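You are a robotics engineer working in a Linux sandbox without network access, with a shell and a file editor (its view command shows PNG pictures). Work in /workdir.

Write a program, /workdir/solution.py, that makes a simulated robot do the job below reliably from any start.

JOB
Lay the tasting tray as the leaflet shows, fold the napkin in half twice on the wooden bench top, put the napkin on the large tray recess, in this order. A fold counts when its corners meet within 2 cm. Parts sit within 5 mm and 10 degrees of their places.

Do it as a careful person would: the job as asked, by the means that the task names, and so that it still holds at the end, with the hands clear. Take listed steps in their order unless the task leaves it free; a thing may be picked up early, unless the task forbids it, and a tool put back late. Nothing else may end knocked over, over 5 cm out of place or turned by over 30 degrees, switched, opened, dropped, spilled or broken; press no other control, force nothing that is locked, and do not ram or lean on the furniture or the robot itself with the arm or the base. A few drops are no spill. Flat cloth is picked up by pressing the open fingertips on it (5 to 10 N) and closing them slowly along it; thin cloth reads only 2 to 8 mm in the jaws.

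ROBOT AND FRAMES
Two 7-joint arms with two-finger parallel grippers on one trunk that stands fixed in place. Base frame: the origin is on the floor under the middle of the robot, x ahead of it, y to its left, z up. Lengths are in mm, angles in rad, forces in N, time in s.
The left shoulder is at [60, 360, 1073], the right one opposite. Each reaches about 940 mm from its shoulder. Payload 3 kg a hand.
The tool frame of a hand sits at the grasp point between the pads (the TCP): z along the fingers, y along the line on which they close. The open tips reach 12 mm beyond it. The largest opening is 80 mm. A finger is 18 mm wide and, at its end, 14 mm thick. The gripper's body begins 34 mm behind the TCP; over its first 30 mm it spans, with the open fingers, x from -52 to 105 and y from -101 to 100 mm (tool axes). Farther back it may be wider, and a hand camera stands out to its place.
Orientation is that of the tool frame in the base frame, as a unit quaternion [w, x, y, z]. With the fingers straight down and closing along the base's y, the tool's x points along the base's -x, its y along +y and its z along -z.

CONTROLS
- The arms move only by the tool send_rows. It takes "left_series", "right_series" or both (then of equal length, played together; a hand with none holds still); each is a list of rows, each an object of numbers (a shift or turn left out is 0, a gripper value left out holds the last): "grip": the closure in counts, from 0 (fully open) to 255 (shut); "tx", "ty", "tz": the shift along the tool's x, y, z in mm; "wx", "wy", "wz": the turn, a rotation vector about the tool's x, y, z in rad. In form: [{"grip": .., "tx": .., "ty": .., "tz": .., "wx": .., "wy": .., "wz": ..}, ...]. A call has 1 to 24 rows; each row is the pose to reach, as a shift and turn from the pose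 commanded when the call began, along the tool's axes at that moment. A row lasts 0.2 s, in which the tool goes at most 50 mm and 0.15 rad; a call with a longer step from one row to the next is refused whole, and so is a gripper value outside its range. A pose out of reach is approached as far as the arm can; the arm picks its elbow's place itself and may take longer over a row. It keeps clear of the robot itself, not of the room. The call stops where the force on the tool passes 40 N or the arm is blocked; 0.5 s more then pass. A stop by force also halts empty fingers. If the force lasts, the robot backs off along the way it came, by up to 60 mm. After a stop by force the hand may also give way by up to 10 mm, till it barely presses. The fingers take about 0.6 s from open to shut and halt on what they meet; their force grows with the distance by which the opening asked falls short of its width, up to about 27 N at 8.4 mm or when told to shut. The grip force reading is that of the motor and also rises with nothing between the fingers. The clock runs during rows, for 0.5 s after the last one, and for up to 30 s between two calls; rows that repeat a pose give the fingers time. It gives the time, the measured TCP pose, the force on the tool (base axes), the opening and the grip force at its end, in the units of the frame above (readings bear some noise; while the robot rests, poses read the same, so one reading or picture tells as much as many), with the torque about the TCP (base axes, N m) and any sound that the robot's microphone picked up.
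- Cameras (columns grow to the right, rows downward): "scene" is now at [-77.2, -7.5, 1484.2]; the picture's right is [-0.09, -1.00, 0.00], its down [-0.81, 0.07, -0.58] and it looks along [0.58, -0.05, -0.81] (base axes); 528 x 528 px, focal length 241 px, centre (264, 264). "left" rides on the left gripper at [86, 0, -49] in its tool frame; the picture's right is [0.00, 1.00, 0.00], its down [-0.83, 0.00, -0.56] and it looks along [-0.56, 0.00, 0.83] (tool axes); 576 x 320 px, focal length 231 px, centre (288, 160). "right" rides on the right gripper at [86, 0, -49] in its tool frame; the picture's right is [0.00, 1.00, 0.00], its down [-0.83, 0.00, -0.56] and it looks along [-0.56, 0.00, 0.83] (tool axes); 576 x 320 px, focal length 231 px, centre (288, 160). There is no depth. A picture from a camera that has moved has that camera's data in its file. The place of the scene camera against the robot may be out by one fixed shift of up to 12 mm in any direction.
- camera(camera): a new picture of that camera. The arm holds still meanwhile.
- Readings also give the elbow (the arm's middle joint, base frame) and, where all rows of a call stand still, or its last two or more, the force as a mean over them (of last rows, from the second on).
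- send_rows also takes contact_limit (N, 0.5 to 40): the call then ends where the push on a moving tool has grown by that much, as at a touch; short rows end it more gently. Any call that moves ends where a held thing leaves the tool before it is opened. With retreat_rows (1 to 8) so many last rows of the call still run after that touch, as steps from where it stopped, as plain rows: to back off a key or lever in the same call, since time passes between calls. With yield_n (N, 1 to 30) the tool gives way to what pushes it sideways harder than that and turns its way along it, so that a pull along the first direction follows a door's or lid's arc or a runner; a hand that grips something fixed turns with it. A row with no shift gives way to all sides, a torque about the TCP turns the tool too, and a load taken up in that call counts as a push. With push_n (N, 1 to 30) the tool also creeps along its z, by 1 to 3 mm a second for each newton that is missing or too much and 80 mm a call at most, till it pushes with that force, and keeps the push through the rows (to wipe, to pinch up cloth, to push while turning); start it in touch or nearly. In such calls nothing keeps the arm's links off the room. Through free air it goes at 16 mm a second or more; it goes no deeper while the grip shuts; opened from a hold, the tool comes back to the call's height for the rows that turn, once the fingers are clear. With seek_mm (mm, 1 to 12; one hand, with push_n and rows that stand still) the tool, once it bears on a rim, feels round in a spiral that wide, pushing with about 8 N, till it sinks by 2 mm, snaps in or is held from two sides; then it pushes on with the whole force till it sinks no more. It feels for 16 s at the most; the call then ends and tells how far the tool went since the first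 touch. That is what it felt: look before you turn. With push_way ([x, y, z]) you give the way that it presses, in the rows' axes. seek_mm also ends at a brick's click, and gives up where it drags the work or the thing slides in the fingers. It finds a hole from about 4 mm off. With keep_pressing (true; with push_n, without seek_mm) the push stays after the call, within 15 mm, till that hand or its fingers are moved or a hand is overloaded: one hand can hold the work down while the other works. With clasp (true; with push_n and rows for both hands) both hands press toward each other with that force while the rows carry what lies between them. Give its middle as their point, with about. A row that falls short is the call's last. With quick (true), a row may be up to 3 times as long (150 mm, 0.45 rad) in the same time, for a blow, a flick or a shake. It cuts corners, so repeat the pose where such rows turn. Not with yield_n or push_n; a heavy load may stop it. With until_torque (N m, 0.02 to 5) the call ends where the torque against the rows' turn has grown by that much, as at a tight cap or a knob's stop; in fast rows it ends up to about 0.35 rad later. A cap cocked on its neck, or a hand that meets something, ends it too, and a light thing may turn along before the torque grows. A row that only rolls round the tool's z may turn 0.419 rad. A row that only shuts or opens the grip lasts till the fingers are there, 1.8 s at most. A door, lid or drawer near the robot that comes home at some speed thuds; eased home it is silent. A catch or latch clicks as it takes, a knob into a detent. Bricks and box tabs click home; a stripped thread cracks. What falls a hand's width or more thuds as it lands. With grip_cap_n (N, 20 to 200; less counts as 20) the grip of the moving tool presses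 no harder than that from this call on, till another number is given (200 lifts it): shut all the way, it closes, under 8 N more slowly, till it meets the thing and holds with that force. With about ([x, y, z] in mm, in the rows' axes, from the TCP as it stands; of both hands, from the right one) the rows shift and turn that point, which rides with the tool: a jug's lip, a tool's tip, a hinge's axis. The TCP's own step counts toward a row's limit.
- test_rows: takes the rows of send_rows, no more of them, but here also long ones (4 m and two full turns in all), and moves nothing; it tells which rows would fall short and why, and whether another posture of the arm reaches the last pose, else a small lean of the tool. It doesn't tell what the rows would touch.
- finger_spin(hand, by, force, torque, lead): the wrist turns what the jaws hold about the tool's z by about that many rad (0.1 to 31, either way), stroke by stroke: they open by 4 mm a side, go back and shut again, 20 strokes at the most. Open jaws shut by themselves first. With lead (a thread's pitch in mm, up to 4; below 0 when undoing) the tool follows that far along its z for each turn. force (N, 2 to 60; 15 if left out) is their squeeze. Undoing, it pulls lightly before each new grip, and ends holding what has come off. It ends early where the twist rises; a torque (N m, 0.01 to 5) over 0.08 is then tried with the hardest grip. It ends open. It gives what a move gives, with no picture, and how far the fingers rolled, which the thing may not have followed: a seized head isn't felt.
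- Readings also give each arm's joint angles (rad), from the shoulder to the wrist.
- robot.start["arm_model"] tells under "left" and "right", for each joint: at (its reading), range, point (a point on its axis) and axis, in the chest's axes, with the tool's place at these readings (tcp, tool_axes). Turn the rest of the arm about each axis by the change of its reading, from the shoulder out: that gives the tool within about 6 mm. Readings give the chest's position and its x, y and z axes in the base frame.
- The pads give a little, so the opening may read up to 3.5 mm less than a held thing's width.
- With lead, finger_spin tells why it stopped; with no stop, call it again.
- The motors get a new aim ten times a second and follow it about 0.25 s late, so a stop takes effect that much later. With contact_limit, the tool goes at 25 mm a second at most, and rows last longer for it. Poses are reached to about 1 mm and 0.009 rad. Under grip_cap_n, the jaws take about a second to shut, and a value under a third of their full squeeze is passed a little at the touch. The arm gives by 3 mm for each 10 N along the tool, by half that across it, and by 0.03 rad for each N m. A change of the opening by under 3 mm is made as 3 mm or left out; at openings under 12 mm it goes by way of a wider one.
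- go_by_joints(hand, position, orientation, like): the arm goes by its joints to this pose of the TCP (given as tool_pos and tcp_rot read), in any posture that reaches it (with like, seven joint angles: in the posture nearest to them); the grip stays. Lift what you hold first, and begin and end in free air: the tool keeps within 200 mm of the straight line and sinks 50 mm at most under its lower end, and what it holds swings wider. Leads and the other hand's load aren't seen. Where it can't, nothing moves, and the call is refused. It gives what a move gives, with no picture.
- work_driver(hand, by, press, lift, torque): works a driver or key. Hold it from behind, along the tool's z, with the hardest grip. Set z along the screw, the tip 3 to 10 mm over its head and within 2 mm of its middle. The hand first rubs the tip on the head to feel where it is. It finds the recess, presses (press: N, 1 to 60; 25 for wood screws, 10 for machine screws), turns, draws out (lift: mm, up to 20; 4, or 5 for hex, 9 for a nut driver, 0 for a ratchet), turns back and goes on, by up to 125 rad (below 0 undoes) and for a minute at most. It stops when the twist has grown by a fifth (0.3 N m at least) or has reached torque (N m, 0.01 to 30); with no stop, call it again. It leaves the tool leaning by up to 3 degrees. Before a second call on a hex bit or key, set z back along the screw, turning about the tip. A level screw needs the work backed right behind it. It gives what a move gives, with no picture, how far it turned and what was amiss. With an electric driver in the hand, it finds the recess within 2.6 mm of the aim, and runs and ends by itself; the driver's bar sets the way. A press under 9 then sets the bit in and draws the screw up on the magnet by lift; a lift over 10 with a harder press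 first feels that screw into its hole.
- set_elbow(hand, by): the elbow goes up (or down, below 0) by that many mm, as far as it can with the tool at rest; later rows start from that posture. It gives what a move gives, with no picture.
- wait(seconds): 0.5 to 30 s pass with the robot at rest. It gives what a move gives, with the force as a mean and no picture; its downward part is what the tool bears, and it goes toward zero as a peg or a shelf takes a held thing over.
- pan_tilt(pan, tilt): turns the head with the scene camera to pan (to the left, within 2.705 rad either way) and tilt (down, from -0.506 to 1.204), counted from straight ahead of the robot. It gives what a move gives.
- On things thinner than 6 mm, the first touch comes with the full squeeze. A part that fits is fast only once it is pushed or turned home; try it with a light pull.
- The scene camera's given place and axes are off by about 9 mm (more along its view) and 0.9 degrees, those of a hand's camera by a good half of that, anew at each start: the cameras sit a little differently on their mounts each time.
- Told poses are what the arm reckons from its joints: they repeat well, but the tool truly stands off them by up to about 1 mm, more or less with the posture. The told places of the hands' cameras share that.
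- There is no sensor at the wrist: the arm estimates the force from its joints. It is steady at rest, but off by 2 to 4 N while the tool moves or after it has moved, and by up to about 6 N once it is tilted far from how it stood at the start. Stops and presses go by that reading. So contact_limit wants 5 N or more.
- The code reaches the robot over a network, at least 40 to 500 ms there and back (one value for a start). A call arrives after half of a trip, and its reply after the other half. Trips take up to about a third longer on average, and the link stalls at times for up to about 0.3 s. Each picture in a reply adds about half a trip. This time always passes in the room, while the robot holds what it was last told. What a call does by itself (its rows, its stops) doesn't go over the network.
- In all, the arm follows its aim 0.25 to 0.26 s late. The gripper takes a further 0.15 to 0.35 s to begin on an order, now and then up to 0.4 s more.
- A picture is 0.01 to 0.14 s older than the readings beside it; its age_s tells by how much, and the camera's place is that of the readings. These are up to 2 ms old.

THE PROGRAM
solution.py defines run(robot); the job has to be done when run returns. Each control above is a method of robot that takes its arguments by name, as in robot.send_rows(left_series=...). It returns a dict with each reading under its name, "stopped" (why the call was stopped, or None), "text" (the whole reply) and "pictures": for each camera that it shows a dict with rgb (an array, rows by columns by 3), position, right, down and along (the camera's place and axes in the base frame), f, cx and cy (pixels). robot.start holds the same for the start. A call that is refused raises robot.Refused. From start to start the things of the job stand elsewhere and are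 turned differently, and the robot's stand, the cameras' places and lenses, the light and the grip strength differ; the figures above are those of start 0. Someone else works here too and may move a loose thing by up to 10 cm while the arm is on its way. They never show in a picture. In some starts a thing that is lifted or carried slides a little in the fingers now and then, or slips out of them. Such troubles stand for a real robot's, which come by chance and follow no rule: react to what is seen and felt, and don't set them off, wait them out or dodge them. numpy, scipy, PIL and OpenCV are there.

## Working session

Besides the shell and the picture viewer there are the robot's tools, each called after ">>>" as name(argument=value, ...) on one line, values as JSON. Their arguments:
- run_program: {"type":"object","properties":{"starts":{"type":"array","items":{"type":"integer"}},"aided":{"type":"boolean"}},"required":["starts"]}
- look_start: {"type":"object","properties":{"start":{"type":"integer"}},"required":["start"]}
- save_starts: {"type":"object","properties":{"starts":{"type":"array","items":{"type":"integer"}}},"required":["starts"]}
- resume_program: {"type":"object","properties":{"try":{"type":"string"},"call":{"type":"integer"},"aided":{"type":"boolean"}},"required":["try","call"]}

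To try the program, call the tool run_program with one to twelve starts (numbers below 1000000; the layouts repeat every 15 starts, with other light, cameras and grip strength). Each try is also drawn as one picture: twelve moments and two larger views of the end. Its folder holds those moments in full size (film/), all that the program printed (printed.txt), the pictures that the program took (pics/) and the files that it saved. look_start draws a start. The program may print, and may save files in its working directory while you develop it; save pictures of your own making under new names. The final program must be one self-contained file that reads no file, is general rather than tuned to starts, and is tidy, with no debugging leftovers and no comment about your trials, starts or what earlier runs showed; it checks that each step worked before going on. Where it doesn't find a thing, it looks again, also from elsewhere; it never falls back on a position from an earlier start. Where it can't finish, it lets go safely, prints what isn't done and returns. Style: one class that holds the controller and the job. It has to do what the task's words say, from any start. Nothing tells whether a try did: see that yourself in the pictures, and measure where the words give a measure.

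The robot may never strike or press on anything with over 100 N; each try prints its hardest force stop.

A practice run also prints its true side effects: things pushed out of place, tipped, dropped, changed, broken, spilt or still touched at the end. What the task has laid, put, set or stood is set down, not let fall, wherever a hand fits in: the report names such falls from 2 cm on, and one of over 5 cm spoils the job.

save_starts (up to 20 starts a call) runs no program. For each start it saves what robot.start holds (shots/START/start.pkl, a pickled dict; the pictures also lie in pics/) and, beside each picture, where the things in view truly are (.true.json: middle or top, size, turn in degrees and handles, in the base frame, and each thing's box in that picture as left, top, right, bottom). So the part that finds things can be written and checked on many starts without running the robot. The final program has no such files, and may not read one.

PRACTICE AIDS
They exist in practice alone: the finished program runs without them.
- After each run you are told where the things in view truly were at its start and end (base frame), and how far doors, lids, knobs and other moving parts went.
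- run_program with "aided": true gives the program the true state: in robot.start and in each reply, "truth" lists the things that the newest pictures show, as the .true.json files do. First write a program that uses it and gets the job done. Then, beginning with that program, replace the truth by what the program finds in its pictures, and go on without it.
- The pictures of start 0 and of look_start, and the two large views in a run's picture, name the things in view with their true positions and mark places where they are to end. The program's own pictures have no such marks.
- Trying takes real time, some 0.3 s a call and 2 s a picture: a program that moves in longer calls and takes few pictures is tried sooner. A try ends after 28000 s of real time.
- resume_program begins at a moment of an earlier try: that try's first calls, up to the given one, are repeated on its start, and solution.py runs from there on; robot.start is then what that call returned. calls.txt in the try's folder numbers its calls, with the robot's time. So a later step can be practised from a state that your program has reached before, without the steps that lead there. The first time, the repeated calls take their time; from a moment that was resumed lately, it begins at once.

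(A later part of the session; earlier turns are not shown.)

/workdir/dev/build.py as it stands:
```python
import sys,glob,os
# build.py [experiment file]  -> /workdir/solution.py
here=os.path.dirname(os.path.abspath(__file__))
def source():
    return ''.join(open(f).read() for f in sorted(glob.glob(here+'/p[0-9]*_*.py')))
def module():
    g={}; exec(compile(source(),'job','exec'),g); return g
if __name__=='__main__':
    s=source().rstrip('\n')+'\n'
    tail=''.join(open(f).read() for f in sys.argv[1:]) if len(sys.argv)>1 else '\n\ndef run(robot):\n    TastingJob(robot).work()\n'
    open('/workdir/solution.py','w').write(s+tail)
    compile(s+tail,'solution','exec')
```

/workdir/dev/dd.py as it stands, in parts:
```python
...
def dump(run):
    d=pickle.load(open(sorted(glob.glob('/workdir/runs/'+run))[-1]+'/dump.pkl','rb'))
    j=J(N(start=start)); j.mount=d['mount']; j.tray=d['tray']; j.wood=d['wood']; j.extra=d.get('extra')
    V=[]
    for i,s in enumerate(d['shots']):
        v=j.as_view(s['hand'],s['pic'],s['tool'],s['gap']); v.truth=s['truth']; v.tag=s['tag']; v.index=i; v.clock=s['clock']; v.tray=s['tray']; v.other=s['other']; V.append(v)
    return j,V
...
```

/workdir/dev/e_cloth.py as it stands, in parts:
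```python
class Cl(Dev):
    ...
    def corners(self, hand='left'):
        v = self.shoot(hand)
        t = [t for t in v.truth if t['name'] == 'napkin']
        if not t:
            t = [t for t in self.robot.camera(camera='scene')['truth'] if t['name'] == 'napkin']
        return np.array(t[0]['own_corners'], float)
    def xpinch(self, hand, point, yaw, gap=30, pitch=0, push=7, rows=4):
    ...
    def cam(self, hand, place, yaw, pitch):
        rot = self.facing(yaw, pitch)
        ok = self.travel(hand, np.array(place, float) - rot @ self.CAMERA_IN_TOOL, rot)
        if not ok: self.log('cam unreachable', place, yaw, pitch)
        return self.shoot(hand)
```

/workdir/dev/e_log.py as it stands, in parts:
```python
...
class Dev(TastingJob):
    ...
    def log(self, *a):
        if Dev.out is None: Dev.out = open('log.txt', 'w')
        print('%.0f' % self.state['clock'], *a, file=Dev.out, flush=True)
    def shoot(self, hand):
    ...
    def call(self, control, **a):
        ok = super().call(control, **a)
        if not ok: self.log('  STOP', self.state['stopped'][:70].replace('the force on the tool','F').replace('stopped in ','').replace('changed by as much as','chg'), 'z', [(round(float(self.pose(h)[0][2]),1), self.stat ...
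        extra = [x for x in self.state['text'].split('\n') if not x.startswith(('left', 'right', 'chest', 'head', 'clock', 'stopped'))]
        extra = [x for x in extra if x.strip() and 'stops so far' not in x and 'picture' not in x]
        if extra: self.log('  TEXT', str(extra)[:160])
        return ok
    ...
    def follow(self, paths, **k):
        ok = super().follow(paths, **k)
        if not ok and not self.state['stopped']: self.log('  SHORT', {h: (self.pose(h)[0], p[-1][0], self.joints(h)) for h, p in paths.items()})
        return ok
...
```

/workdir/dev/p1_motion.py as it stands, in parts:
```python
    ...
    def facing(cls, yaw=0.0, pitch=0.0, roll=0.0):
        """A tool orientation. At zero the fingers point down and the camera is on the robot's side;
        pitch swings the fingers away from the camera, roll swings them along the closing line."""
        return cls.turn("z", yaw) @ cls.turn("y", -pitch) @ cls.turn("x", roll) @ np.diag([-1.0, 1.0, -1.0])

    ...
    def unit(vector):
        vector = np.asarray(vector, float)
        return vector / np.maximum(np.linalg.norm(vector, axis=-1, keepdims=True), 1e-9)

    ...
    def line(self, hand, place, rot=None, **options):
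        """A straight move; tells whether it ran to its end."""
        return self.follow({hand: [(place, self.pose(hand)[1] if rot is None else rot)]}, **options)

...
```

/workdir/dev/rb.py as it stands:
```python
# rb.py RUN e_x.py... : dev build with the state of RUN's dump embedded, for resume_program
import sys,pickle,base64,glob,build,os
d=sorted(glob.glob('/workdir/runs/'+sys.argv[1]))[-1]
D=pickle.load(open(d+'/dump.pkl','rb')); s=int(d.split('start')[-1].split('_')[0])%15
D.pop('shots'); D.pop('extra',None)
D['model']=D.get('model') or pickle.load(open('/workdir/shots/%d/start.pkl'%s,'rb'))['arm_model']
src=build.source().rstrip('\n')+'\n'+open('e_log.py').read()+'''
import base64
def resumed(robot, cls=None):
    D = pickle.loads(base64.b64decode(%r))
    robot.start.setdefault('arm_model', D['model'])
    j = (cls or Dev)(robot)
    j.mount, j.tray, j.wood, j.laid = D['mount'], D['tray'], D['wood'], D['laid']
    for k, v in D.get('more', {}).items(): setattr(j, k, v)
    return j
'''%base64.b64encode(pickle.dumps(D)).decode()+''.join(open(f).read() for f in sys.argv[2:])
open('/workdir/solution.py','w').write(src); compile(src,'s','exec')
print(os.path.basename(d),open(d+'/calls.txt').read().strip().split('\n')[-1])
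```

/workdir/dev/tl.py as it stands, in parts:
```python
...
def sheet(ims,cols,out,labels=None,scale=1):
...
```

```bash
cd /workdir/dev && cat p0_head.py p1_motion.py p2_vision.py
```

```text
"""Lays the tasting tray, spreads and folds the napkin, and puts it in the large recess.

Lengths are in mm and angles in degrees, in the robot's base frame unless said otherwise.
"""
import itertools
from types import SimpleNamespace as Record

import cv2
import numpy as np
from scipy import ndimage
from scipy.optimize import least_squares
from scipy.spatial import cKDTree
from scipy.spatial.transform import Rotation


class TastingJob:
    """The controller of both arms, what the cameras find, and the steps of the job."""

    class Trouble(Exception):
        """A step did not go as planned."""

    HANDS = ("left", "right")
    UP = np.array([0.0, 0.0, 1.0])
    CAMERA_IN_TOOL = np.array([86.0, 0.0, -49.0])
    TIP = 12.0
    EASY_POSTURE = np.array([0.0, 0.2, 0.0, 1.9, 0.0, 1.1, 0.0])

    def __init__(self, robot):
        self.robot = robot
        self.state = robot.start
        self.model = robot.start["arm_model"]
        self.mount = {hand: np.zeros(6) for hand in self.HANDS}
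        self.wood = {}
        self.tray = None
        self.loose = {}
        self.laid = {}

    # ------------------------------------------------------------------ geometry

    @staticmethod
    def turn(axis, degrees):
        """The rotation matrix about an axis, given as a letter or a vector."""
        axis = np.eye(3)["xyz".index(axis)] if isinstance(axis, str) else np.asarray(axis, float)
        return cv2.Rodrigues(axis / np.linalg.norm(axis) * np.radians(degrees))[0]

    @classmethod
    def facing(cls, yaw=0.0, pitch=0.0, roll=0.0):
        """A tool orientation. At zero the fingers point down and the camera is on the robot's side;
        pitch swings the fingers away from the camera, roll swings them along the closing line."""
        return cls.turn("z", yaw) @ cls.turn("y", -pitch) @ cls.turn("x", roll) @ np.diag([-1.0, 1.0, -1.0])

    @staticmethod
    def unit(vector):
        vector = np.asarray(vector, float)
        return vector / np.maximum(np.linalg.norm(vector, axis=-1, keepdims=True), 1e-9)

    @staticmethod
    def wrap(degrees, period=360.0):
        return (degrees + period / 2) % period - period / 2

    @staticmethod
    def heading(vector):
        return float(np.degrees(np.arctan2(vector[1], vector[0])))

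    # ------------------------------------------------------------------ kinematics

    def forward(self, hand, angles):
        """The tool's pose at these joint angles, and a point and the axis of each joint."""
        arm = self.model[hand]
        rot, shift = np.eye(3), np.array(self.state["chest position"], float)
        points, axes = np.zeros((7, 3)), np.zeros((7, 3))
        for i in range(7):
            point, axis = np.array(arm["point"][i]), np.array(arm["axis"][i])
            points[i], axes[i] = rot @ point + shift, rot @ axis
            rot = rot @ cv2.Rodrigues(axis * (angles[i] - arm["at"][i]))[0]
            shift = points[i] - rot @ point
        return rot @ np.array(arm["tcp"]) + shift, rot @ np.array(arm["tool_axes"]).T, points, axes

    def posture(self, hand, place, rot, seed=None):
        """Joint angles with the elbow up that reach a pose well inside the limits, or None."""
        low, high = np.array(self.model[hand]["range"]).T + np.array([[0.1], [-0.1]])
        low[3] = 0.62
        if seed is None:
            starts = [np.r_[self.EASY_POSTURE[:6], wrist] for wrist in np.linspace(low[6], high[6], 7)[1::2]]
            starts.sort(key=lambda q: -np.trace(self.forward(hand, q)[1].T @ rot))
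        else:
            starts = [np.array(seed, float)]
        pull = np.array([0.0, 0.0, 1.0, 0.0, 0.5, 0.0, 0.0])
        for angles in starts[:2]:
            for step in range(60):
                here, frame, points, axes = self.forward(hand, angles)
                error = np.r_[(place - here) / 300, cv2.Rodrigues(rot @ frame.T)[0].ravel()]
                if step > 12 and np.linalg.norm(error) < 0.002:
                    return angles
                jacobian = np.r_[np.cross(axes, here - points).T / 300, axes.T]
                stuck = ((angles <= low) | (angles >= high)) & ((jacobian.T @ error > 0) == (angles >= high))
                jacobian[:, stuck] = 0
                inverse = jacobian.T @ np.linalg.inv(jacobian @ jacobian.T + 0.002 * np.eye(6))
                change = inverse @ error
                if step < 12:
                    change -= 0.3 * (np.eye(7) - inverse @ jacobian) @ (pull * angles)
                angles = np.clip(angles + change * min(1.0, 0.5 / (np.abs(change).max() + 1e-9)), low, high)
        return None

    # ------------------------------------------------------------------ moving

    def pose(self, hand):
        w, x, y, z = self.state[hand + "_tcp_rot"]
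        return np.array(self.state[hand + "_tool_pos"], float), Rotation.from_quat([x, y, z, w]).as_matrix()

    def gap(self, hand):
        return float(self.state[hand + "_finger_gap"])

    def joints(self, hand):
        return np.array(self.state[hand + "_joint angles"], float)

    def call(self, control, **arguments):
        """Runs a control, keeps its readings and tells whether it ran to its end."""
        self.state = getattr(self.robot, control)(**arguments)
        return not self.state["stopped"]

    @staticmethod
    def counts(gap):
        return float(np.clip(255 * (1 - gap / 80), 0, 255))

    def follow(self, paths, step=38.0, swing=0.12, **options):
        """Takes one or both hands through lists of poses, in step with each other, and tells whether they
        got to the end. A pose is (place, orientation) or (place, orientation, finger gap)."""
        trail = {hand: [] for hand in paths}
        last = {hand: self.pose(hand) for hand in paths}
        for poses in zip(*paths.values()):
            legs = {hand: (np.asarray(pose[0], float) - last[hand][0],
                           Rotation.from_matrix(last[hand][1].T @ pose[1]).as_rotvec())
                    for hand, pose in zip(paths, poses)}
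            count = 1 + int(max(max(np.linalg.norm(d) / step, np.linalg.norm(w) / swing) for d, w in legs.values()))
            for hand, pose in zip(paths, poses):
                (place, rot), (shift, spin) = last[hand], legs[hand]
                trail[hand] += [(place + shift * t, rot @ cv2.Rodrigues(spin * t)[0], *pose[2:])
                                for t in np.arange(1, count + 1) / count]
                last[hand] = (np.asarray(pose[0], float), pose[1])
        total = len(next(iter(trail.values())))
        for batch in np.array_split(np.arange(total), -(-total // 22)):
            series = {}
            for hand in paths:
                place, rot = self.pose(hand)
                rows = []
                for index in batch:
                    there, frame, *gap = trail[hand][index]
                    values = np.r_[rot.T @ (there - place), Rotation.from_matrix(rot.T @ frame).as_rotvec()]
                    rows.append(dict(zip(("tx", "ty", "tz", "wx", "wy", "wz"), values.tolist())))
                    if gap:
                        rows[-1]["grip"] = self.counts(gap[0])
                series[hand + "_series"] = rows
            if not self.call("send_rows", **series, **options):
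                return False
            for hand in paths:
                (place, rot), (there, frame, *_) = self.pose(hand), trail[hand][batch[-1]]
                if np.linalg.norm(there - place) > 10 or Rotation.from_matrix(rot.T @ frame).magnitude() > 0.1:
                    return False
        return True

    def line(self, hand, place, rot=None, **options):
        """A straight move; tells whether it ran to its end."""
        return self.follow({hand: [(place, self.pose(hand)[1] if rot is None else rot)]}, **options)

    def settle(self, hand, place, rot, within=0.5):
        """Takes out what is left of the error after a move."""
        for _ in range(3):
            here, frame = self.pose(hand)
            if np.linalg.norm(place - here) < within and Rotation.from_matrix(frame.T @ rot).magnitude() < 0.007:
                return
            self.line(hand, place, rot, step=10)

    def set_gap(self, hand, gap, rows=1, **options):
        gaps = np.linspace(self.gap(hand), gap, rows + 1)[1:]
        return self.call("send_rows", **{hand + "_series": [{"grip": self.counts(g)} for g in gaps]}, **options)

    def jump(self, hand, place, rot):
        """A move by the joints through free air, into the posture with the elbow up."""
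        place = np.asarray(place, float)
        angles = self.posture(hand, place, rot)
        if angles is None:
            return False
        x, y, z, w = Rotation.from_matrix(rot).as_quat().tolist()
        try:
            return self.call("go_by_joints", hand=hand, position=place.tolist(), orientation=[w, x, y, z],
                             like=angles.tolist())
        except self.robot.Refused:
            return False

    def hand_boxes(self, gap):
        """The fingers, body and camera as boxes (low corner, high corner) in the tool's frame."""
        boxes = [((-52, -101, -140), (45, 101, -34)), ((0, -32, -140), (106, 32, -34))]
        for top, end, thick in ((-6, self.TIP, 14), (-12, -6, 18), (-18, -12, 22), (-34, -18, 30)):
            boxes += [((-10, gap / 2, top), (10, gap / 2 + thick, end)), ((-10, -gap / 2 - thick, top), (10, -gap / 2, end))]
        return np.array(boxes, float)

    def hand_depth(self, rot, gap=80.0, boxes=slice(None)):
        """How far the lowest point of the hand lies below the TCP."""
        low, high = np.moveaxis(self.hand_boxes(gap)[boxes], 1, 0)
        return float(np.maximum(-low * rot[2], -high * rot[2]).sum(1).max())

    def clearance(self, place, rot, gap, points):
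        """The least distance from the hand to any of the points; below zero where one is inside it."""
        if len(points) == 0:
            return np.inf
        low, high = np.moveaxis(self.hand_boxes(gap), 1, 0)
        local = ((points - place) @ rot)[:, None]
        outside = np.maximum(low - local, local - high)
        return float((np.linalg.norm(np.maximum(outside, 0), axis=-1) + np.minimum(outside.max(-1), 0)).min())

    def travel(self, hand, place, rot):
        """Takes an empty hand to a pose, passing above all that stands on the bench."""
        place = np.asarray(place, float)
        if self.posture(hand, place, rot) is None:
            return False
        here, frame = self.pose(hand)
        ceiling = (self.bench if self.tray is not None else place[2] - 300) + 85
        floor = ceiling + max(self.hand_depth(rot), self.hand_depth(frame))
        spin = self.posture(hand, place, rot, self.joints(hand))
        near = (spin is not None and np.linalg.norm(place - here) < 250 and abs(self.joints(hand)[2]) < 0.7
                and np.abs(spin - self.joints(hand)).max() < 1.2)
        floor += 0 if near else 35
        above = [np.r_[point[:2], max(point[2], floor)] for point in (here, place)]
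        if near:
            return self.follow({hand: [(above[0], frame), (above[1], rot), (place, rot)]})
        if here[2] < floor - 1:
            self.line(hand, above[0], frame)
        if not self.jump(hand, above[1], rot):
            return False
        return above[1][2] < place[2] + 1 or self.line(hand, place, rot)

    def park(self, hand):
        """Takes a hand out of the other one's way."""
        home = np.array([430.0, 450.0 if hand == "left" else -450.0, 1030.0])
        if np.linalg.norm(self.pose(hand)[0] - home) > 20 and not self.travel(hand, home, self.facing()):
            self.follow({hand: [(np.r_[self.pose(hand)[0][:2], home[2]], self.pose(hand)[1]), (home, self.facing())]})

    def take_turn(self, hand):
        self.park("right" if hand == "left" else "left")

    # ------------------------------------------------------------------ pictures

    def as_view(self, hand, picture, tool, gap):
        """A hand camera's picture with all that is needed to measure in it."""
        rgb = np.asarray(picture["rgb"], np.float32)[..., :3]
        view = Record(hand=hand, rgb=rgb, smooth=cv2.GaussianBlur(rgb, (0, 0), 0.7), tool=tool, gap=gap,
                      place=np.array(picture["position"], float), f=float(picture["f"]),
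                      axes=Rotation.from_matrix(np.array([picture[k] for k in ("right", "down", "along")]).T).as_matrix(),
                      centre=np.array([picture["cx"], picture["cy"]], float) - 0.5)
        view.clear = self.clear_of_fingers(view)
        return view

    def shoot(self, hand):
        picture = self.robot.camera(camera=hand)["pictures"][hand]
        return self.as_view(hand, picture, self.pose(hand), self.gap(hand))

    def camera_pose(self, view, mount=None):
        """Where the camera truly is: its told pose corrected by the measured error of its mount."""
        mount = self.mount[view.hand] if mount is None else mount
        return view.place + view.axes @ mount[:3], view.axes @ cv2.Rodrigues(np.radians(mount[3:]))[0]

    def project(self, view, points, mount=None):
        place, axes = self.camera_pose(view, mount)
        local = (np.asarray(points, float) - place) @ axes
        return view.centre + view.f * local[..., :2] / np.maximum(local[..., 2:], 1.0)

    def rays(self, view, pixels):
        place, axes = self.camera_pose(view)
        flat = (np.asarray(pixels, float) - view.centre) / view.f
        return place, self.unit(np.concatenate([flat, np.ones_like(flat[..., :1])], -1) @ axes.T)

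    def on_level(self, view, pixels, height):
        """The points at this height that the pixels show."""
        place, ways = self.rays(view, pixels)
        return place + ways * (height - place[2]) / np.minimum(ways[..., 2:], -1e-3)

    @staticmethod
    def sample(image, pixels):
        """The image's values at fractional pixels; zero outside it."""
        flat = np.asarray(pixels, np.float32).reshape(-1, 2)
        width = 1024
        padded = np.zeros((-(-len(flat) // width) * width, 2), np.float32)
        padded[:len(flat)] = np.clip(flat, -1e4, 1e4)
        values = cv2.remap(image.astype(np.float32, copy=False), padded.reshape(-1, width, 2), None, cv2.INTER_LINEAR)
        return values.reshape(len(padded), -1)[:len(flat)].reshape(np.shape(pixels)[:-1] + image.shape[2:])

    def clear_of_fingers(self, view):
        """A mask of the pixels that the hand's own fingers do not cover."""
        mask = np.ones(view.rgb.shape[:2], np.uint8)
        place, rot = view.tool
        slack = 1.5 if self.mount[view.hand].any() else 9.0
        for side in (-1, 1):
            corners = [(x * (half + slack), side * (view.gap / 2 + y), z)
                       for z, half, inner, outer in ((self.TIP + slack, 9, 0, 14), (-10, 9, 0, 17), (-34, 11, 0, 28))
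                       for x in (-1, 1) for y in (inner - slack, outer + slack)]
            pixels = self.project(view, place + np.array(corners) @ rot.T)
            cv2.fillConvexPoly(mask, cv2.convexHull(np.round(pixels).astype(np.int32)), 0)
        mask[:2], mask[-2:], mask[:, :2], mask[:, -2:] = 0, 0, 0, 0
        return mask.astype(np.float32)

    def look_at(self, hand, target, distance, yaw=0.0, pitch=0.0, nearby=(0,)):
        """A picture of a point from a distance, from the first of the nearby pitches within reach, or None."""
        for extra in nearby:
            rot = self.facing(yaw, pitch + extra)
            place = np.asarray(target, float) - rot @ (self.CAMERA_IN_TOOL + distance * np.array([-0.56, 0.0, 0.83]))
            if self.travel(hand, place, rot):
                return self.shoot(hand)
        return None

    @staticmethod
    def grid(low, high, cell, height):
        """Level points in rows along x and columns along y."""
        xs, ys = np.arange(low[0], high[0], cell), np.arange(low[1], high[1], cell)
        return np.stack(np.broadcast_arrays(xs[:, None], ys[None, :], height), -1).astype(float)

    def edge_offsets(self, view, pixels, normals, reach, image, sign):
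        """How far along each normal the image has its steepest step, and how steep that is.
        sign 1 wants it brighter along the normal, -1 darker and 0 takes any change of colour."""
        steps = np.arange(-reach - 1, reach + 1.25, 0.5)
        along = np.array([-1.0, 0.0, 1.0])[:, None, None, None] * normals[:, None, ::-1] * [1, -1]
        line = pixels[:, None] + steps[:, None] * normals[:, None]
        profile = self.sample(image, line + along).mean(0)
        slope = profile[:, 2:] - profile[:, :-2]
        slope = sign * slope if sign else np.linalg.norm(slope, axis=-1)
        best = np.argmax(slope * (1 - 0.3 * (steps[1:-1] / (reach + 1)) ** 2), 1)
        inner = np.clip(best, 1, slope.shape[1] - 2)
        before, peak, after = (slope[np.arange(len(best)), inner + k] for k in (-1, 0, 1))
        shift = np.clip(0.5 * (before - after) / np.minimum(before - 2 * peak + after, -1e-6), -1, 1)
        seen = (self.sample(view.clear, line).min(1) > 0.99) & (best == inner)
        return steps[1:-1][inner] + 0.5 * shift, np.where(seen, peak, 0.0)

    def image_normals(self, view, points, tangents, outward):
        """The pixels of points on edges, and the edges' normals in the picture, on the outward side."""
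        pixels = self.project(view, points)
        normals = self.unit(self.project(view, points + tangents) - pixels)[:, ::-1] * [1, -1]
        side = np.sum(normals * (self.project(view, points + outward) - pixels), 1)
        return pixels, normals * np.where(side < 0, -1, 1)[:, None]
```

>>> resume_program(try="010_start9", call=310, aided=true)

```text
start 9: the program ran to its end; ended at 569 s after 3 calls; force stops 0; side effects: none; picture: runs/011_start9/film.png
truly, at the start (base frame, mm): tasting tray middle [803.0, -187.0, 747.0], turned -92.0 degrees; flavour card middle [727.0, 143.0, 773.0], turned -85.0 degrees; iced petit four middle [596.0, -117.0, 763.0], turned 27.0 degrees; iced petit four middle [669.0, 237.0, 758.0], turned -175.0 degrees; iced petit four middle [581.0, -205.0, 762.0], turned -153.0 degrees; iced petit four middle [602.0, 48.0, 763.0], turned 1.0 degrees; cake fork middle [600.0, -354.0, 746.0], turned -8.0 degrees; cake fork middle [650.0, -329.0, 746.0], turned -11.0 degrees; napkin middle [813.0, 230.0, 757.0], its own corners [[798.0, 333.0, 741.0], [767.0, 249.0, 741.0], [836.0, 89.0, 741.0], [922.0, 303.0, 741.0]], 35% lying open; wooden bench top top [874.0, 370.0, 740.0], turned -90.0 degrees; large tray recess top [806.0, -85.0, 749.0], turned -92.0 degrees; sample plate middle [627.0, -83.0, 743.0], turned -90.0 degrees; clothes peg middle [642.0, 395.0, 748.0], turned -10.0 degrees
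truly, at the end (base frame, mm): tasting tray middle [803.0, -187.0, 747.0], turned -92.0 degrees; flavour card middle [878.0, -291.0, 782.0], turned -92.0 degrees; iced petit four middle [813.0, -230.0, 766.0], turned -2.0 degrees; iced petit four middle [811.0, -296.0, 767.0], turned 178.0 degrees; iced petit four middle [743.0, -228.0, 766.0], turned 178.0 degrees; iced petit four middle [741.0, -294.0, 766.0], turned -2.0 degrees; cake fork middle [774.0, -345.0, 755.0], turned -92.0 degrees; cake fork middle [773.0, -380.0, 755.0], turned -92.0 degrees; napkin middle [813.0, 230.0, 757.0], its own corners [[798.0, 333.0, 741.0], [767.0, 249.0, 741.0], [836.0, 89.0, 741.0], [922.0, 303.0, 741.0]], 35% lying open; wooden bench top top [874.0, 370.0, 740.0], turned -90.0 degrees; large tray recess top [806.0, -86.0, 749.0], turned -92.0 degrees; clothes peg middle [642.0, 395.0, 748.0], turned -10.0 degrees
```

```bash
cd /workdir/runs/011_start9 && cat log.txt calls.txt | tail -30; ls pics
```

```text
284 519.3 s send_rows
285 520.4 s send_rows
286 521.5 s send_rows
287 522.5 s send_rows
288 527.2 s send_rows
289 529.3 s send_rows
290 530.6 s wait
291 532.9 s send_rows
292 535.1 s send_rows
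293 537.4 s send_rows
294 537.7 s camera
295 538.2 s camera
296 539.5 s send_rows
297 540.5 s send_rows
298 541.6 s send_rows
299 544.8 s send_rows
300 547.9 s send_rows
301 549.8 s send_rows
302 551.6 s send_rows
303 552.7 s send_rows
304 555.0 s send_rows
305 555.4 s camera
306 558.6 s send_rows
307 559.0 s camera
308 561.6 s send_rows
309 562.0 s camera
310 565.3 s go_by_joints
311 565.6 s camera
312 566.2 s camera
313 568.5 s send_rows
357_left.json
357_left.png
359_left.json
359_left.png
```

```bash
cd /workdir/runs/011_start9 && cat log.txt | tail -30; cat printed.txt | tail
```

```text
565 cam unreachable (720, 220, 1060) 0 -20
565    shot 0 left cam/<module>/_run_code [[798, 333, 741], [767, 249, 741], [836, 89, 741], [922, 303, 741]] 0.35
565    shot 1 left corners/<module>/_run_code [[798, 333, 741], [767, 249, 741], [836, 89, 741], [922, 303, 741]] 0.35
568 Traceback (most recent call last):
  File "solution.py", line 1349, in run
    j.xpinch('left', A + 22 * way, j.heading(way) - 180, 24)
    ~~~~~~~~^^^^^^^^^^^^^^^^^^^^^^^^^^^^^^^^^^^^^^^^^^^^^^^^
  File "solution.py", line 1325, in xpinch
    assert self.travel(hand, down + 50 * self.UP, rot)
           ~~~~~~~~~~~^^^^^^^^^^^^^^^^^^^^^^^^^^^^^^^^
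AssertionError
```

```bash
cd /workdir/dev && cat > e_1.py <<'E'


def run(robot):
    j = resumed(robot, Cl)
    try:
        j.cam('left', (700, 220, 1000), 0, 0)
        c = j.corners()
        A = c[2]; way = j.unit((c.mean(0) - A) * [1, 1, 0])
        j.xpinch('left', A + 24 * way, 0, 24, pitch=22)
        R = j.facing(0)
        j.follow({'left': [((790, 200, 950), R), ((700, 220, 1220), R)]}, step=25)
        j.call('wait', seconds=2)
        j.cam('right', (480, -60, 960), 52, 55)
        j.shoot('left')
        for yaw in (-30, 30):
            j.line('left', (700, 220, 1220), j.facing(yaw)); j.call('wait', seconds=1); j.shoot('right')
        j.line('left', (600, 120, 1190), j.facing(45))
        j.call('wait', seconds=1); j.shoot('right')
        j.follow({'left': [((605, 125, 1130), j.facing(45)), ((820, 370, 790), j.facing(45))]}, step=20)
        j.shoot('right')
        j.cam('right', (560, 60, 1050), 45, 0)
    except Exception:
        j.log(traceback.format_exc())
    j.dump()
E
python3 rb.py 010_start9 e_cloth.py e_1.py; cat seq.py dd.py
```

```text
010_start9 310 565.3 s go_by_joints
import sys
from dd import *
# seq.py run from to cols scale [step]
j,V=dump(sys.argv[1]); a,b=float(sys.argv[2]),float(sys.argv[3])
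S=[v for v in V if a<=v.clock<=b][::int(sys.argv[6]) if len(sys.argv)>6 else 1]
ims=[]
for v in S:
    im=v.rgb.astype(np.uint8)
    if v.axes[2,1]+v.axes[0,1]*0.5>0: im=im[::-1,::-1]
    ims.append(im.copy())
sheet(ims,int(sys.argv[4]),'/tmp/a.png',['%d t%.0f %s %s'%(v.index,v.clock,v.hand[0],v.tag[:22]) for v in S],float(sys.argv[5]))
import build,pickle,numpy as np,cv2,glob
from tl import *
from types import SimpleNamespace as N
np.set_printoptions(precision=1,suppress=True,linewidth=170)
J=build.module()['TastingJob']
start=pickle.load(open('/workdir/shots/0/start.pkl','rb'))
def dump(run):
    d=pickle.load(open(sorted(glob.glob('/workdir/runs/'+run))[-1]+'/dump.pkl','rb'))
    j=J(N(start=start)); j.mount=d['mount']; j.tray=d['tray']; j.wood=d['wood']; j.extra=d.get('extra')
    V=[]
    for i,s in enumerate(d['shots']):
        v=j.as_view(s['hand'],s['pic'],s['tool'],s['gap']); v.truth=s['truth']; v.tag=s['tag']; v.index=i; v.clock=s['clock']; v.tray=s['tray']; v.other=s['other']; V.append(v)
    return j,V
def zoom(v,box=None,s=3):
    im=v.rgb.astype(np.uint8)
    im=cv2.resize(im,None,fx=s,fy=s,interpolation=cv2.INTER_CUBIC)
    return im
def dots(im,px,s,c,r=1):
    for p in np.reshape(px,(-1,2)):
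        if np.isfinite(p).all(): cv2.circle(im,(int(round((p[0]+.5)*s)),int(round((p[1]+.5)*s))),r,c,-1)
```

>>> resume_program(try="010_start9", call=310, aided=true)

```text
start 9: the program ran to its end; ended at 629 s after 31 calls; force stops 0; side effects: none; picture: runs/012_start9/film.png
truly, at the start (base frame, mm): tasting tray middle [803.0, -187.0, 747.0], turned -92.0 degrees; flavour card middle [727.0, 143.0, 773.0], turned -85.0 degrees; iced petit four middle [596.0, -117.0, 763.0], turned 27.0 degrees; iced petit four middle [669.0, 237.0, 758.0], turned -175.0 degrees; iced petit four middle [581.0, -205.0, 762.0], turned -153.0 degrees; iced petit four middle [602.0, 48.0, 763.0], turned 1.0 degrees; cake fork middle [600.0, -354.0, 746.0], turned -8.0 degrees; cake fork middle [650.0, -329.0, 746.0], turned -11.0 degrees; napkin middle [813.0, 230.0, 757.0], its own corners [[798.0, 333.0, 741.0], [767.0, 249.0, 741.0], [836.0, 89.0, 741.0], [922.0, 303.0, 741.0]], 35% lying open; wooden bench top top [874.0, 370.0, 740.0], turned -90.0 degrees; large tray recess top [806.0, -85.0, 749.0], turned -92.0 degrees; sample plate middle [627.0, -83.0, 743.0], turned -90.0 degrees; clothes peg middle [642.0, 395.0, 748.0], turned -10.0 degrees
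truly, at the end (base frame, mm): tasting tray middle [803.0, -187.0, 747.0], turned -92.0 degrees; flavour card middle [878.0, -291.0, 782.0], turned -92.0 degrees; iced petit four middle [813.0, -230.0, 766.0], turned -2.0 degrees; iced petit four middle [811.0, -296.0, 767.0], turned 178.0 degrees; iced petit four middle [743.0, -228.0, 766.0], turned 178.0 degrees; iced petit four middle [741.0, -294.0, 766.0], turned -2.0 degrees; cake fork middle [774.0, -345.0, 755.0], turned -92.0 degrees; cake fork middle [773.0, -380.0, 755.0], turned -92.0 degrees; napkin middle [814.0, 230.0, 757.0], its own corners [[798.0, 333.0, 741.0], [767.0, 249.0, 741.0], [836.0, 96.0, 741.0], [922.0, 303.0, 741.0]], 35% lying open; wooden bench top top [874.0, 370.0, 740.0], turned -90.0 degrees; large tray recess top [806.0, -86.0, 749.0], turned -92.0 degrees; clothes peg middle [642.0, 395.0, 748.0], turned -10.0 degrees; teal t-shirt middle [819.0, 640.0, 742.0], its own corners (two of the hem, then the upper outer ends) [[587.0, 806.0, 742.0], [587.0, 473.0, 742.0], [933.0, 387.0, 743.0], [933.0, 892.0, 743.0]], the middle of its top edge [1021.0, 640.0, 742.0], 100% lying open; sample plate middle [627.0, -83.0, 743.0], turned -90.0 degrees
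```

```bash
cd /workdir/dev && cat ../runs/012_start9/log.txt; python3 seq.py 012_start9 0 1000 3 0.8
```

```text
569    shot 0 left cam/<module>/_run_code [[798, 333, 741], [767, 249, 741], [836, 89, 741], [922, 303, 741]] 0.35
569    shot 1 left corners/<module>/_run_code [[798, 333, 741], [767, 249, 741], [836, 89, 741], [922, 303, 741]] 0.35
575    shot 2 left xpinch/<module>/_run_code [[798, 333, 741], [767, 249, 741], [835, 88, 741], [922, 303, 741]] 0.35
579   STOP row 12 (left hand): F changed by as muc z [(756.6, [1.0, -0.2, -0.4])]
579 touch [832.1 112.7 756.6] [1.0, -0.2, -0.4]
587 pinched [834.2 111.1 756. ] [-0.1, -1.9, 7.9] 0.0 4.6
587    shot 3 left xpinch/<module>/_run_code [[798, 333, 741], [767, 249, 741], [836, 98, 740], [922, 303, 741]] 0.34
590 lifted 0.0 5.5
590    shot 4 left xpinch/<module>/_run_code [[798, 333, 741], [767, 249, 741], [836, 96, 741], [922, 303, 741]] 0.35
602    shot 5 right cam/<module>/_run_code [[798, 333, 741], [767, 249, 741], [836, 96, 741], [922, 303, 741]] 0.35
602    shot 6 left <module>/_run_code/_run_module_as_main [[798, 333, 741], [767, 249, 741], [836, 96, 741], [922, 303, 741]] 0.35
607    shot 7 right <module>/_run_code/_run_module_as_main [[798, 333, 741], [767, 249, 741], [836, 96, 741], [922, 303, 741]] 0.35
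612    shot 8 right <module>/_run_code/_run_module_as_main [[798, 333, 741], [767, 249, 741], [836, 96, 741], [922, 303, 741]] 0.35
616    shot 9 right <module>/_run_code/_run_module_as_main [[798, 333, 741], [767, 249, 741], [836, 96, 741], [922, 303, 741]] 0.35
624    shot 10 right <module>/_run_code/_run_module_as_main [[798, 333, 741], [767, 249, 741], [836, 96, 741], [922, 303, 741]] 0.35
629    shot 11 right cam/<module>/_run_code [[798, 333, 741], [767, 249, 741], [836, 96, 741], [922, 303, 741]] 0.35
```

View /tmp/a.png

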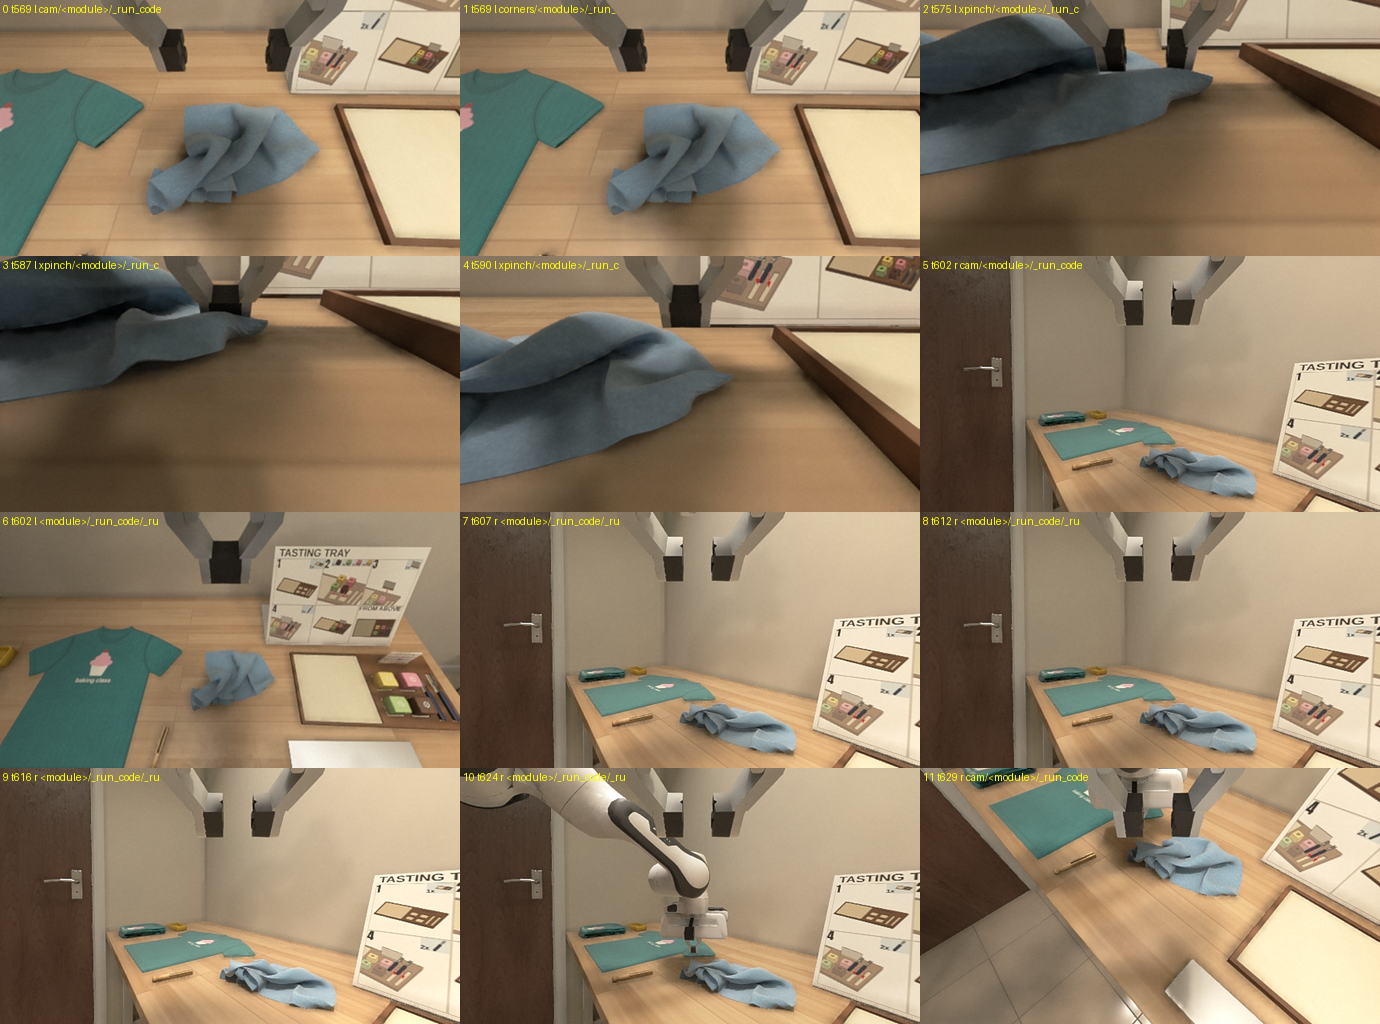

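```bash
cd /workdir/dev && cat > /tmp/z.py <<'E'
from dd import *
j,V=dump('012_start9')
ims=[]
for i in (2,3,4):
    im=V[i].rgb[::-1,::-1][20:200,130:430]
    ims.append(np.clip(cv2.resize(im,None,fx=2.3,fy=2.3,interpolation=cv2.INTER_CUBIC)*1.6,0,255).astype(np.uint8))
im=V[0].rgb[::-1,::-1][110:290,150:450]
ims.append(np.clip(cv2.resize(im,None,fx=2.3,fy=2.3,interpolation=cv2.INTER_CUBIC)*1.2,0,255).astype(np.uint8))
sheet(ims,2,'/tmp/a.png',['a','b','c','d'],1)
E
PYTHONPATH=. python3 /tmp/z.py; cat tl.py
```

```text
import json, glob, os, pickle, numpy as np, cv2
from PIL import Image, ImageDraw
def load(f):
    f=f[:-4] if f.endswith('.png') else f
    d=json.load(open(f+'.json'))
    for k in ('position','right','down','along'): d[k]=np.array(d[k],float)
    d['rgb']=np.array(Image.open(f+'.png').convert('RGB'))
    return d
def proj(p,X):
    X=np.asarray(X,float)-p['position']; z=X@p['along']
    return np.stack([p['cx']+p['f']*(X@p['right'])/z-0.5,p['cy']+p['f']*(X@p['down'])/z-0.5],-1)
def ortho(p,z,x0,x1,y0,y1,s=1.0):
    xs=x1-(np.arange(int((x1-x0)*s))+.5)/s; ys=y1-(np.arange(int((y1-y0)*s))+.5)/s
    X=np.stack(np.broadcast_arrays(xs[:,None],ys[None,:],z),-1)
    uv=proj(p,X).astype(np.float32)
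    return cv2.remap(p['rgb'],uv[...,0],uv[...,1],cv2.INTER_CUBIC)
def sheet(ims,cols,out,labels=None,scale=1):
    ims=[Image.fromarray(i) if isinstance(i,np.ndarray) else i for i in ims]
    if scale!=1: ims=[i.resize((int(i.width*scale),int(i.height*scale)),Image.LANCZOS) for i in ims]
    w=max(i.width for i in ims); h=max(i.height for i in ims)
    W=Image.new('RGB',(w*min(cols,len(ims)),h*((len(ims)+cols-1)//cols)))
    d=ImageDraw.Draw(W)
    for k,i in enumerate(ims):
        W.paste(i,((k%cols)*w,(k//cols)*h))
        if labels: d.text(((k%cols)*w+3,(k//cols)*h+3),str(labels[k]),fill=(255,255,0))
    W.save(out)
def grid(im,x0,x1,y0,y1,s,step=50):
    im=Image.fromarray(im); d=ImageDraw.Draw(im)
    for x in range(int(np.ceil(x0/step)*step),int(x1)+1,step):
        v=(x1-x)*s; d.line([(0,v),(8,v)],fill=(255,0,0)); d.text((10,v-5),str(x),fill=(255,0,0))
    for y in range(int(np.ceil(y0/step)*step),int(y1)+1,step):
        u=(y1-y)*s; d.line([(u,0),(u,8)],fill=(255,0,0)); d.text((u-8,10),str(y),fill=(255,0,0))
    return im
def logs(pat='005_*'):
    for d in sorted(glob.glob('/workdir/runs/'+pat),key=lambda s:(s.split('/')[-1][:3],int(s.split('start')[-1]))):
        if os.path.exists(d+'/log.pkl'): yield int(d.split('start')[-1]),pickle.load(open(d+'/log.pkl','rb'))
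  File "/tmp/z.py", line 1, in <module>
    from dd import *
  File "/workdir/dev/dd.py", line 1, in <module>
    import build,pickle,numpy as np,cv2,glob
ModuleNotFoundError: No module named 'cv2'
```

View /tmp/a.png

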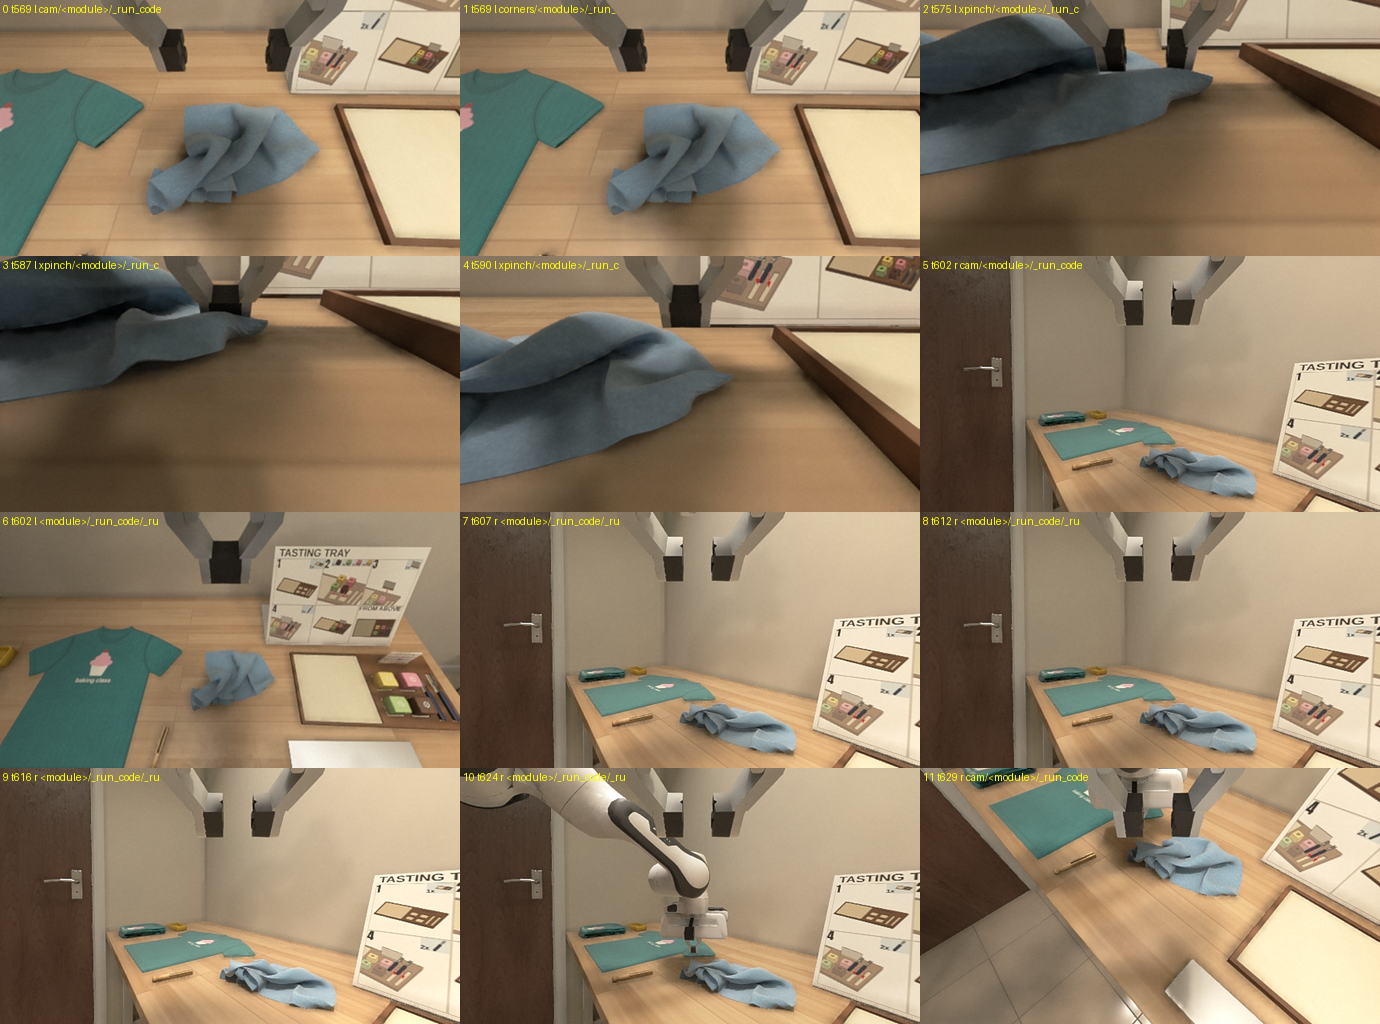

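```bash
cd /workdir/dev && cp /tmp/z.py z.py && python3 z.py && echo ok
```

```text
ok
```

View /tmp/a.png

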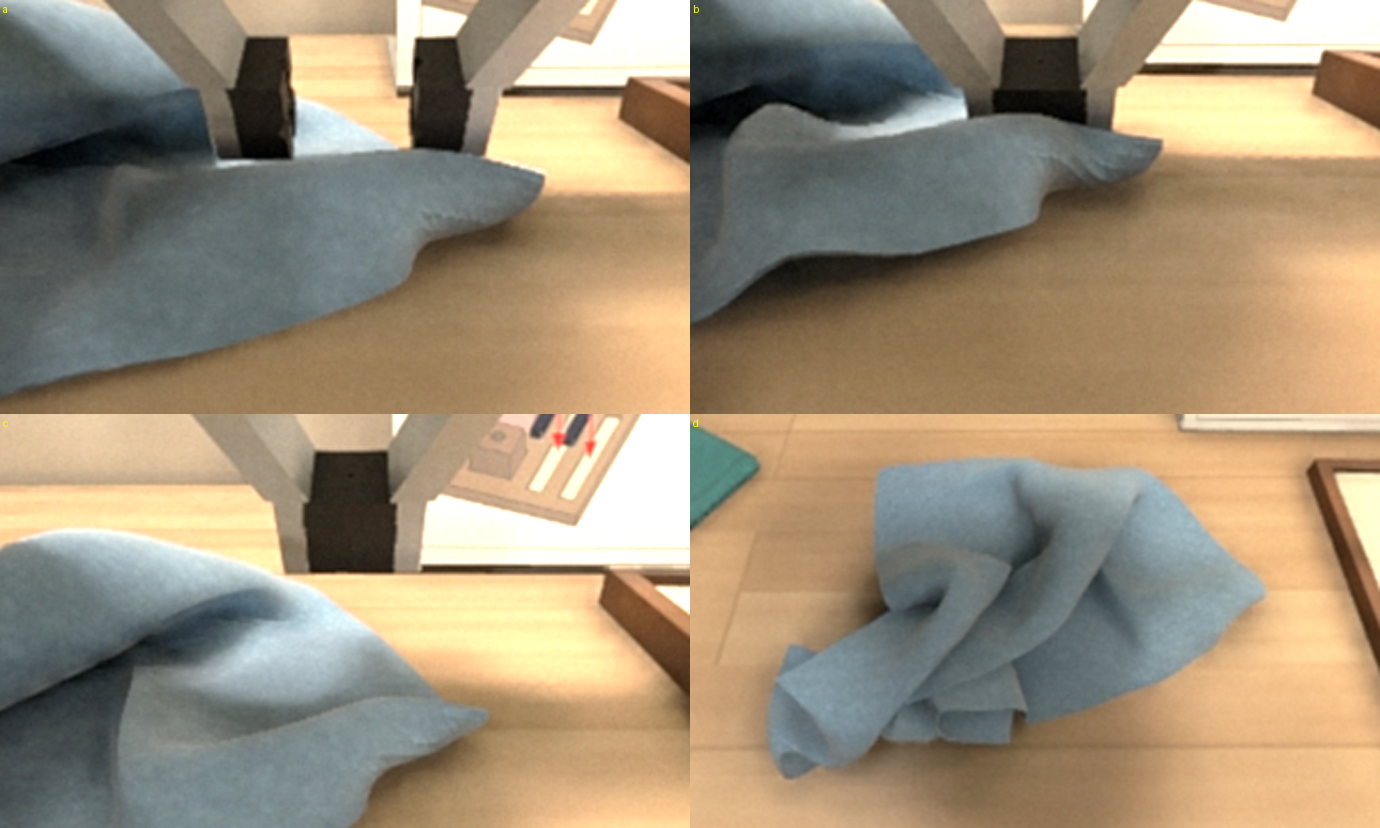

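```bash
cd /workdir/dev && sed -i 's/A + 24 \* way, 0, 24, pitch=22)/A + 22 * way, 0, 56, pitch=20, rows=8)/; s/j.cam(.right., (480, -60, 960), 52, 55)/j.cam("right", (480, -60, 960), 52, 62)/' e_1.py && python3 rb.py 010_start9 e_cloth.py e_1.py
```

```text
010_start9 310 565.3 s go_by_joints
```

>>> resume_program(try="010_start9", call=310, aided=true)

```text
start 9: the program ran to its end; ended at 627 s after 31 calls; force stops 0; side effects: tas napkin is still touched; picture: runs/013_start9/film.png
truly, at the start (base frame, mm): tasting tray middle [803.0, -187.0, 747.0], turned -92.0 degrees; flavour card middle [727.0, 143.0, 773.0], turned -85.0 degrees; iced petit four middle [596.0, -117.0, 763.0], turned 27.0 degrees; iced petit four middle [669.0, 237.0, 758.0], turned -175.0 degrees; iced petit four middle [581.0, -205.0, 762.0], turned -153.0 degrees; iced petit four middle [602.0, 48.0, 763.0], turned 1.0 degrees; cake fork middle [600.0, -354.0, 746.0], turned -8.0 degrees; cake fork middle [650.0, -329.0, 746.0], turned -11.0 degrees; napkin middle [813.0, 230.0, 757.0], its own corners [[798.0, 333.0, 741.0], [767.0, 249.0, 741.0], [836.0, 89.0, 741.0], [922.0, 303.0, 741.0]], 35% lying open; wooden bench top top [874.0, 370.0, 740.0], turned -90.0 degrees; large tray recess top [806.0, -85.0, 749.0], turned -92.0 degrees; sample plate middle [627.0, -83.0, 743.0], turned -90.0 degrees; clothes peg middle [642.0, 395.0, 748.0], turned -10.0 degrees
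truly, at the end (base frame, mm): tasting tray middle [803.0, -187.0, 747.0], turned -92.0 degrees; flavour card middle [878.0, -291.0, 782.0], turned -92.0 degrees; iced petit four middle [813.0, -230.0, 766.0], turned -2.0 degrees; iced petit four middle [811.0, -296.0, 767.0], turned 178.0 degrees; iced petit four middle [743.0, -228.0, 766.0], turned 178.0 degrees; iced petit four middle [741.0, -294.0, 766.0], turned -2.0 degrees; cake fork middle [774.0, -345.0, 755.0], turned -92.0 degrees; cake fork middle [773.0, -380.0, 755.0], turned -92.0 degrees; napkin middle [714.0, 281.0, 754.0], its own corners [[603.0, 178.0, 748.0], [648.0, 213.0, 742.0], [782.0, 364.0, 784.0], [698.0, 286.0, 741.0]], 29% lying open; wooden bench top top [874.0, 370.0, 740.0], turned -90.0 degrees; large tray recess top [806.0, -86.0, 749.0], turned -92.0 degrees; clothes peg middle [642.0, 395.0, 748.0], turned -10.0 degrees; teal t-shirt middle [819.0, 640.0, 742.0], its own corners (two of the hem, then the upper outer ends) [[587.0, 806.0, 742.0], [587.0, 473.0, 742.0], [933.0, 387.0, 743.0], [933.0, 892.0, 743.0]], the middle of its top edge [1021.0, 640.0, 742.0], 100% lying open; sample plate middle [627.0, -83.0, 743.0], turned -90.0 degrees
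```

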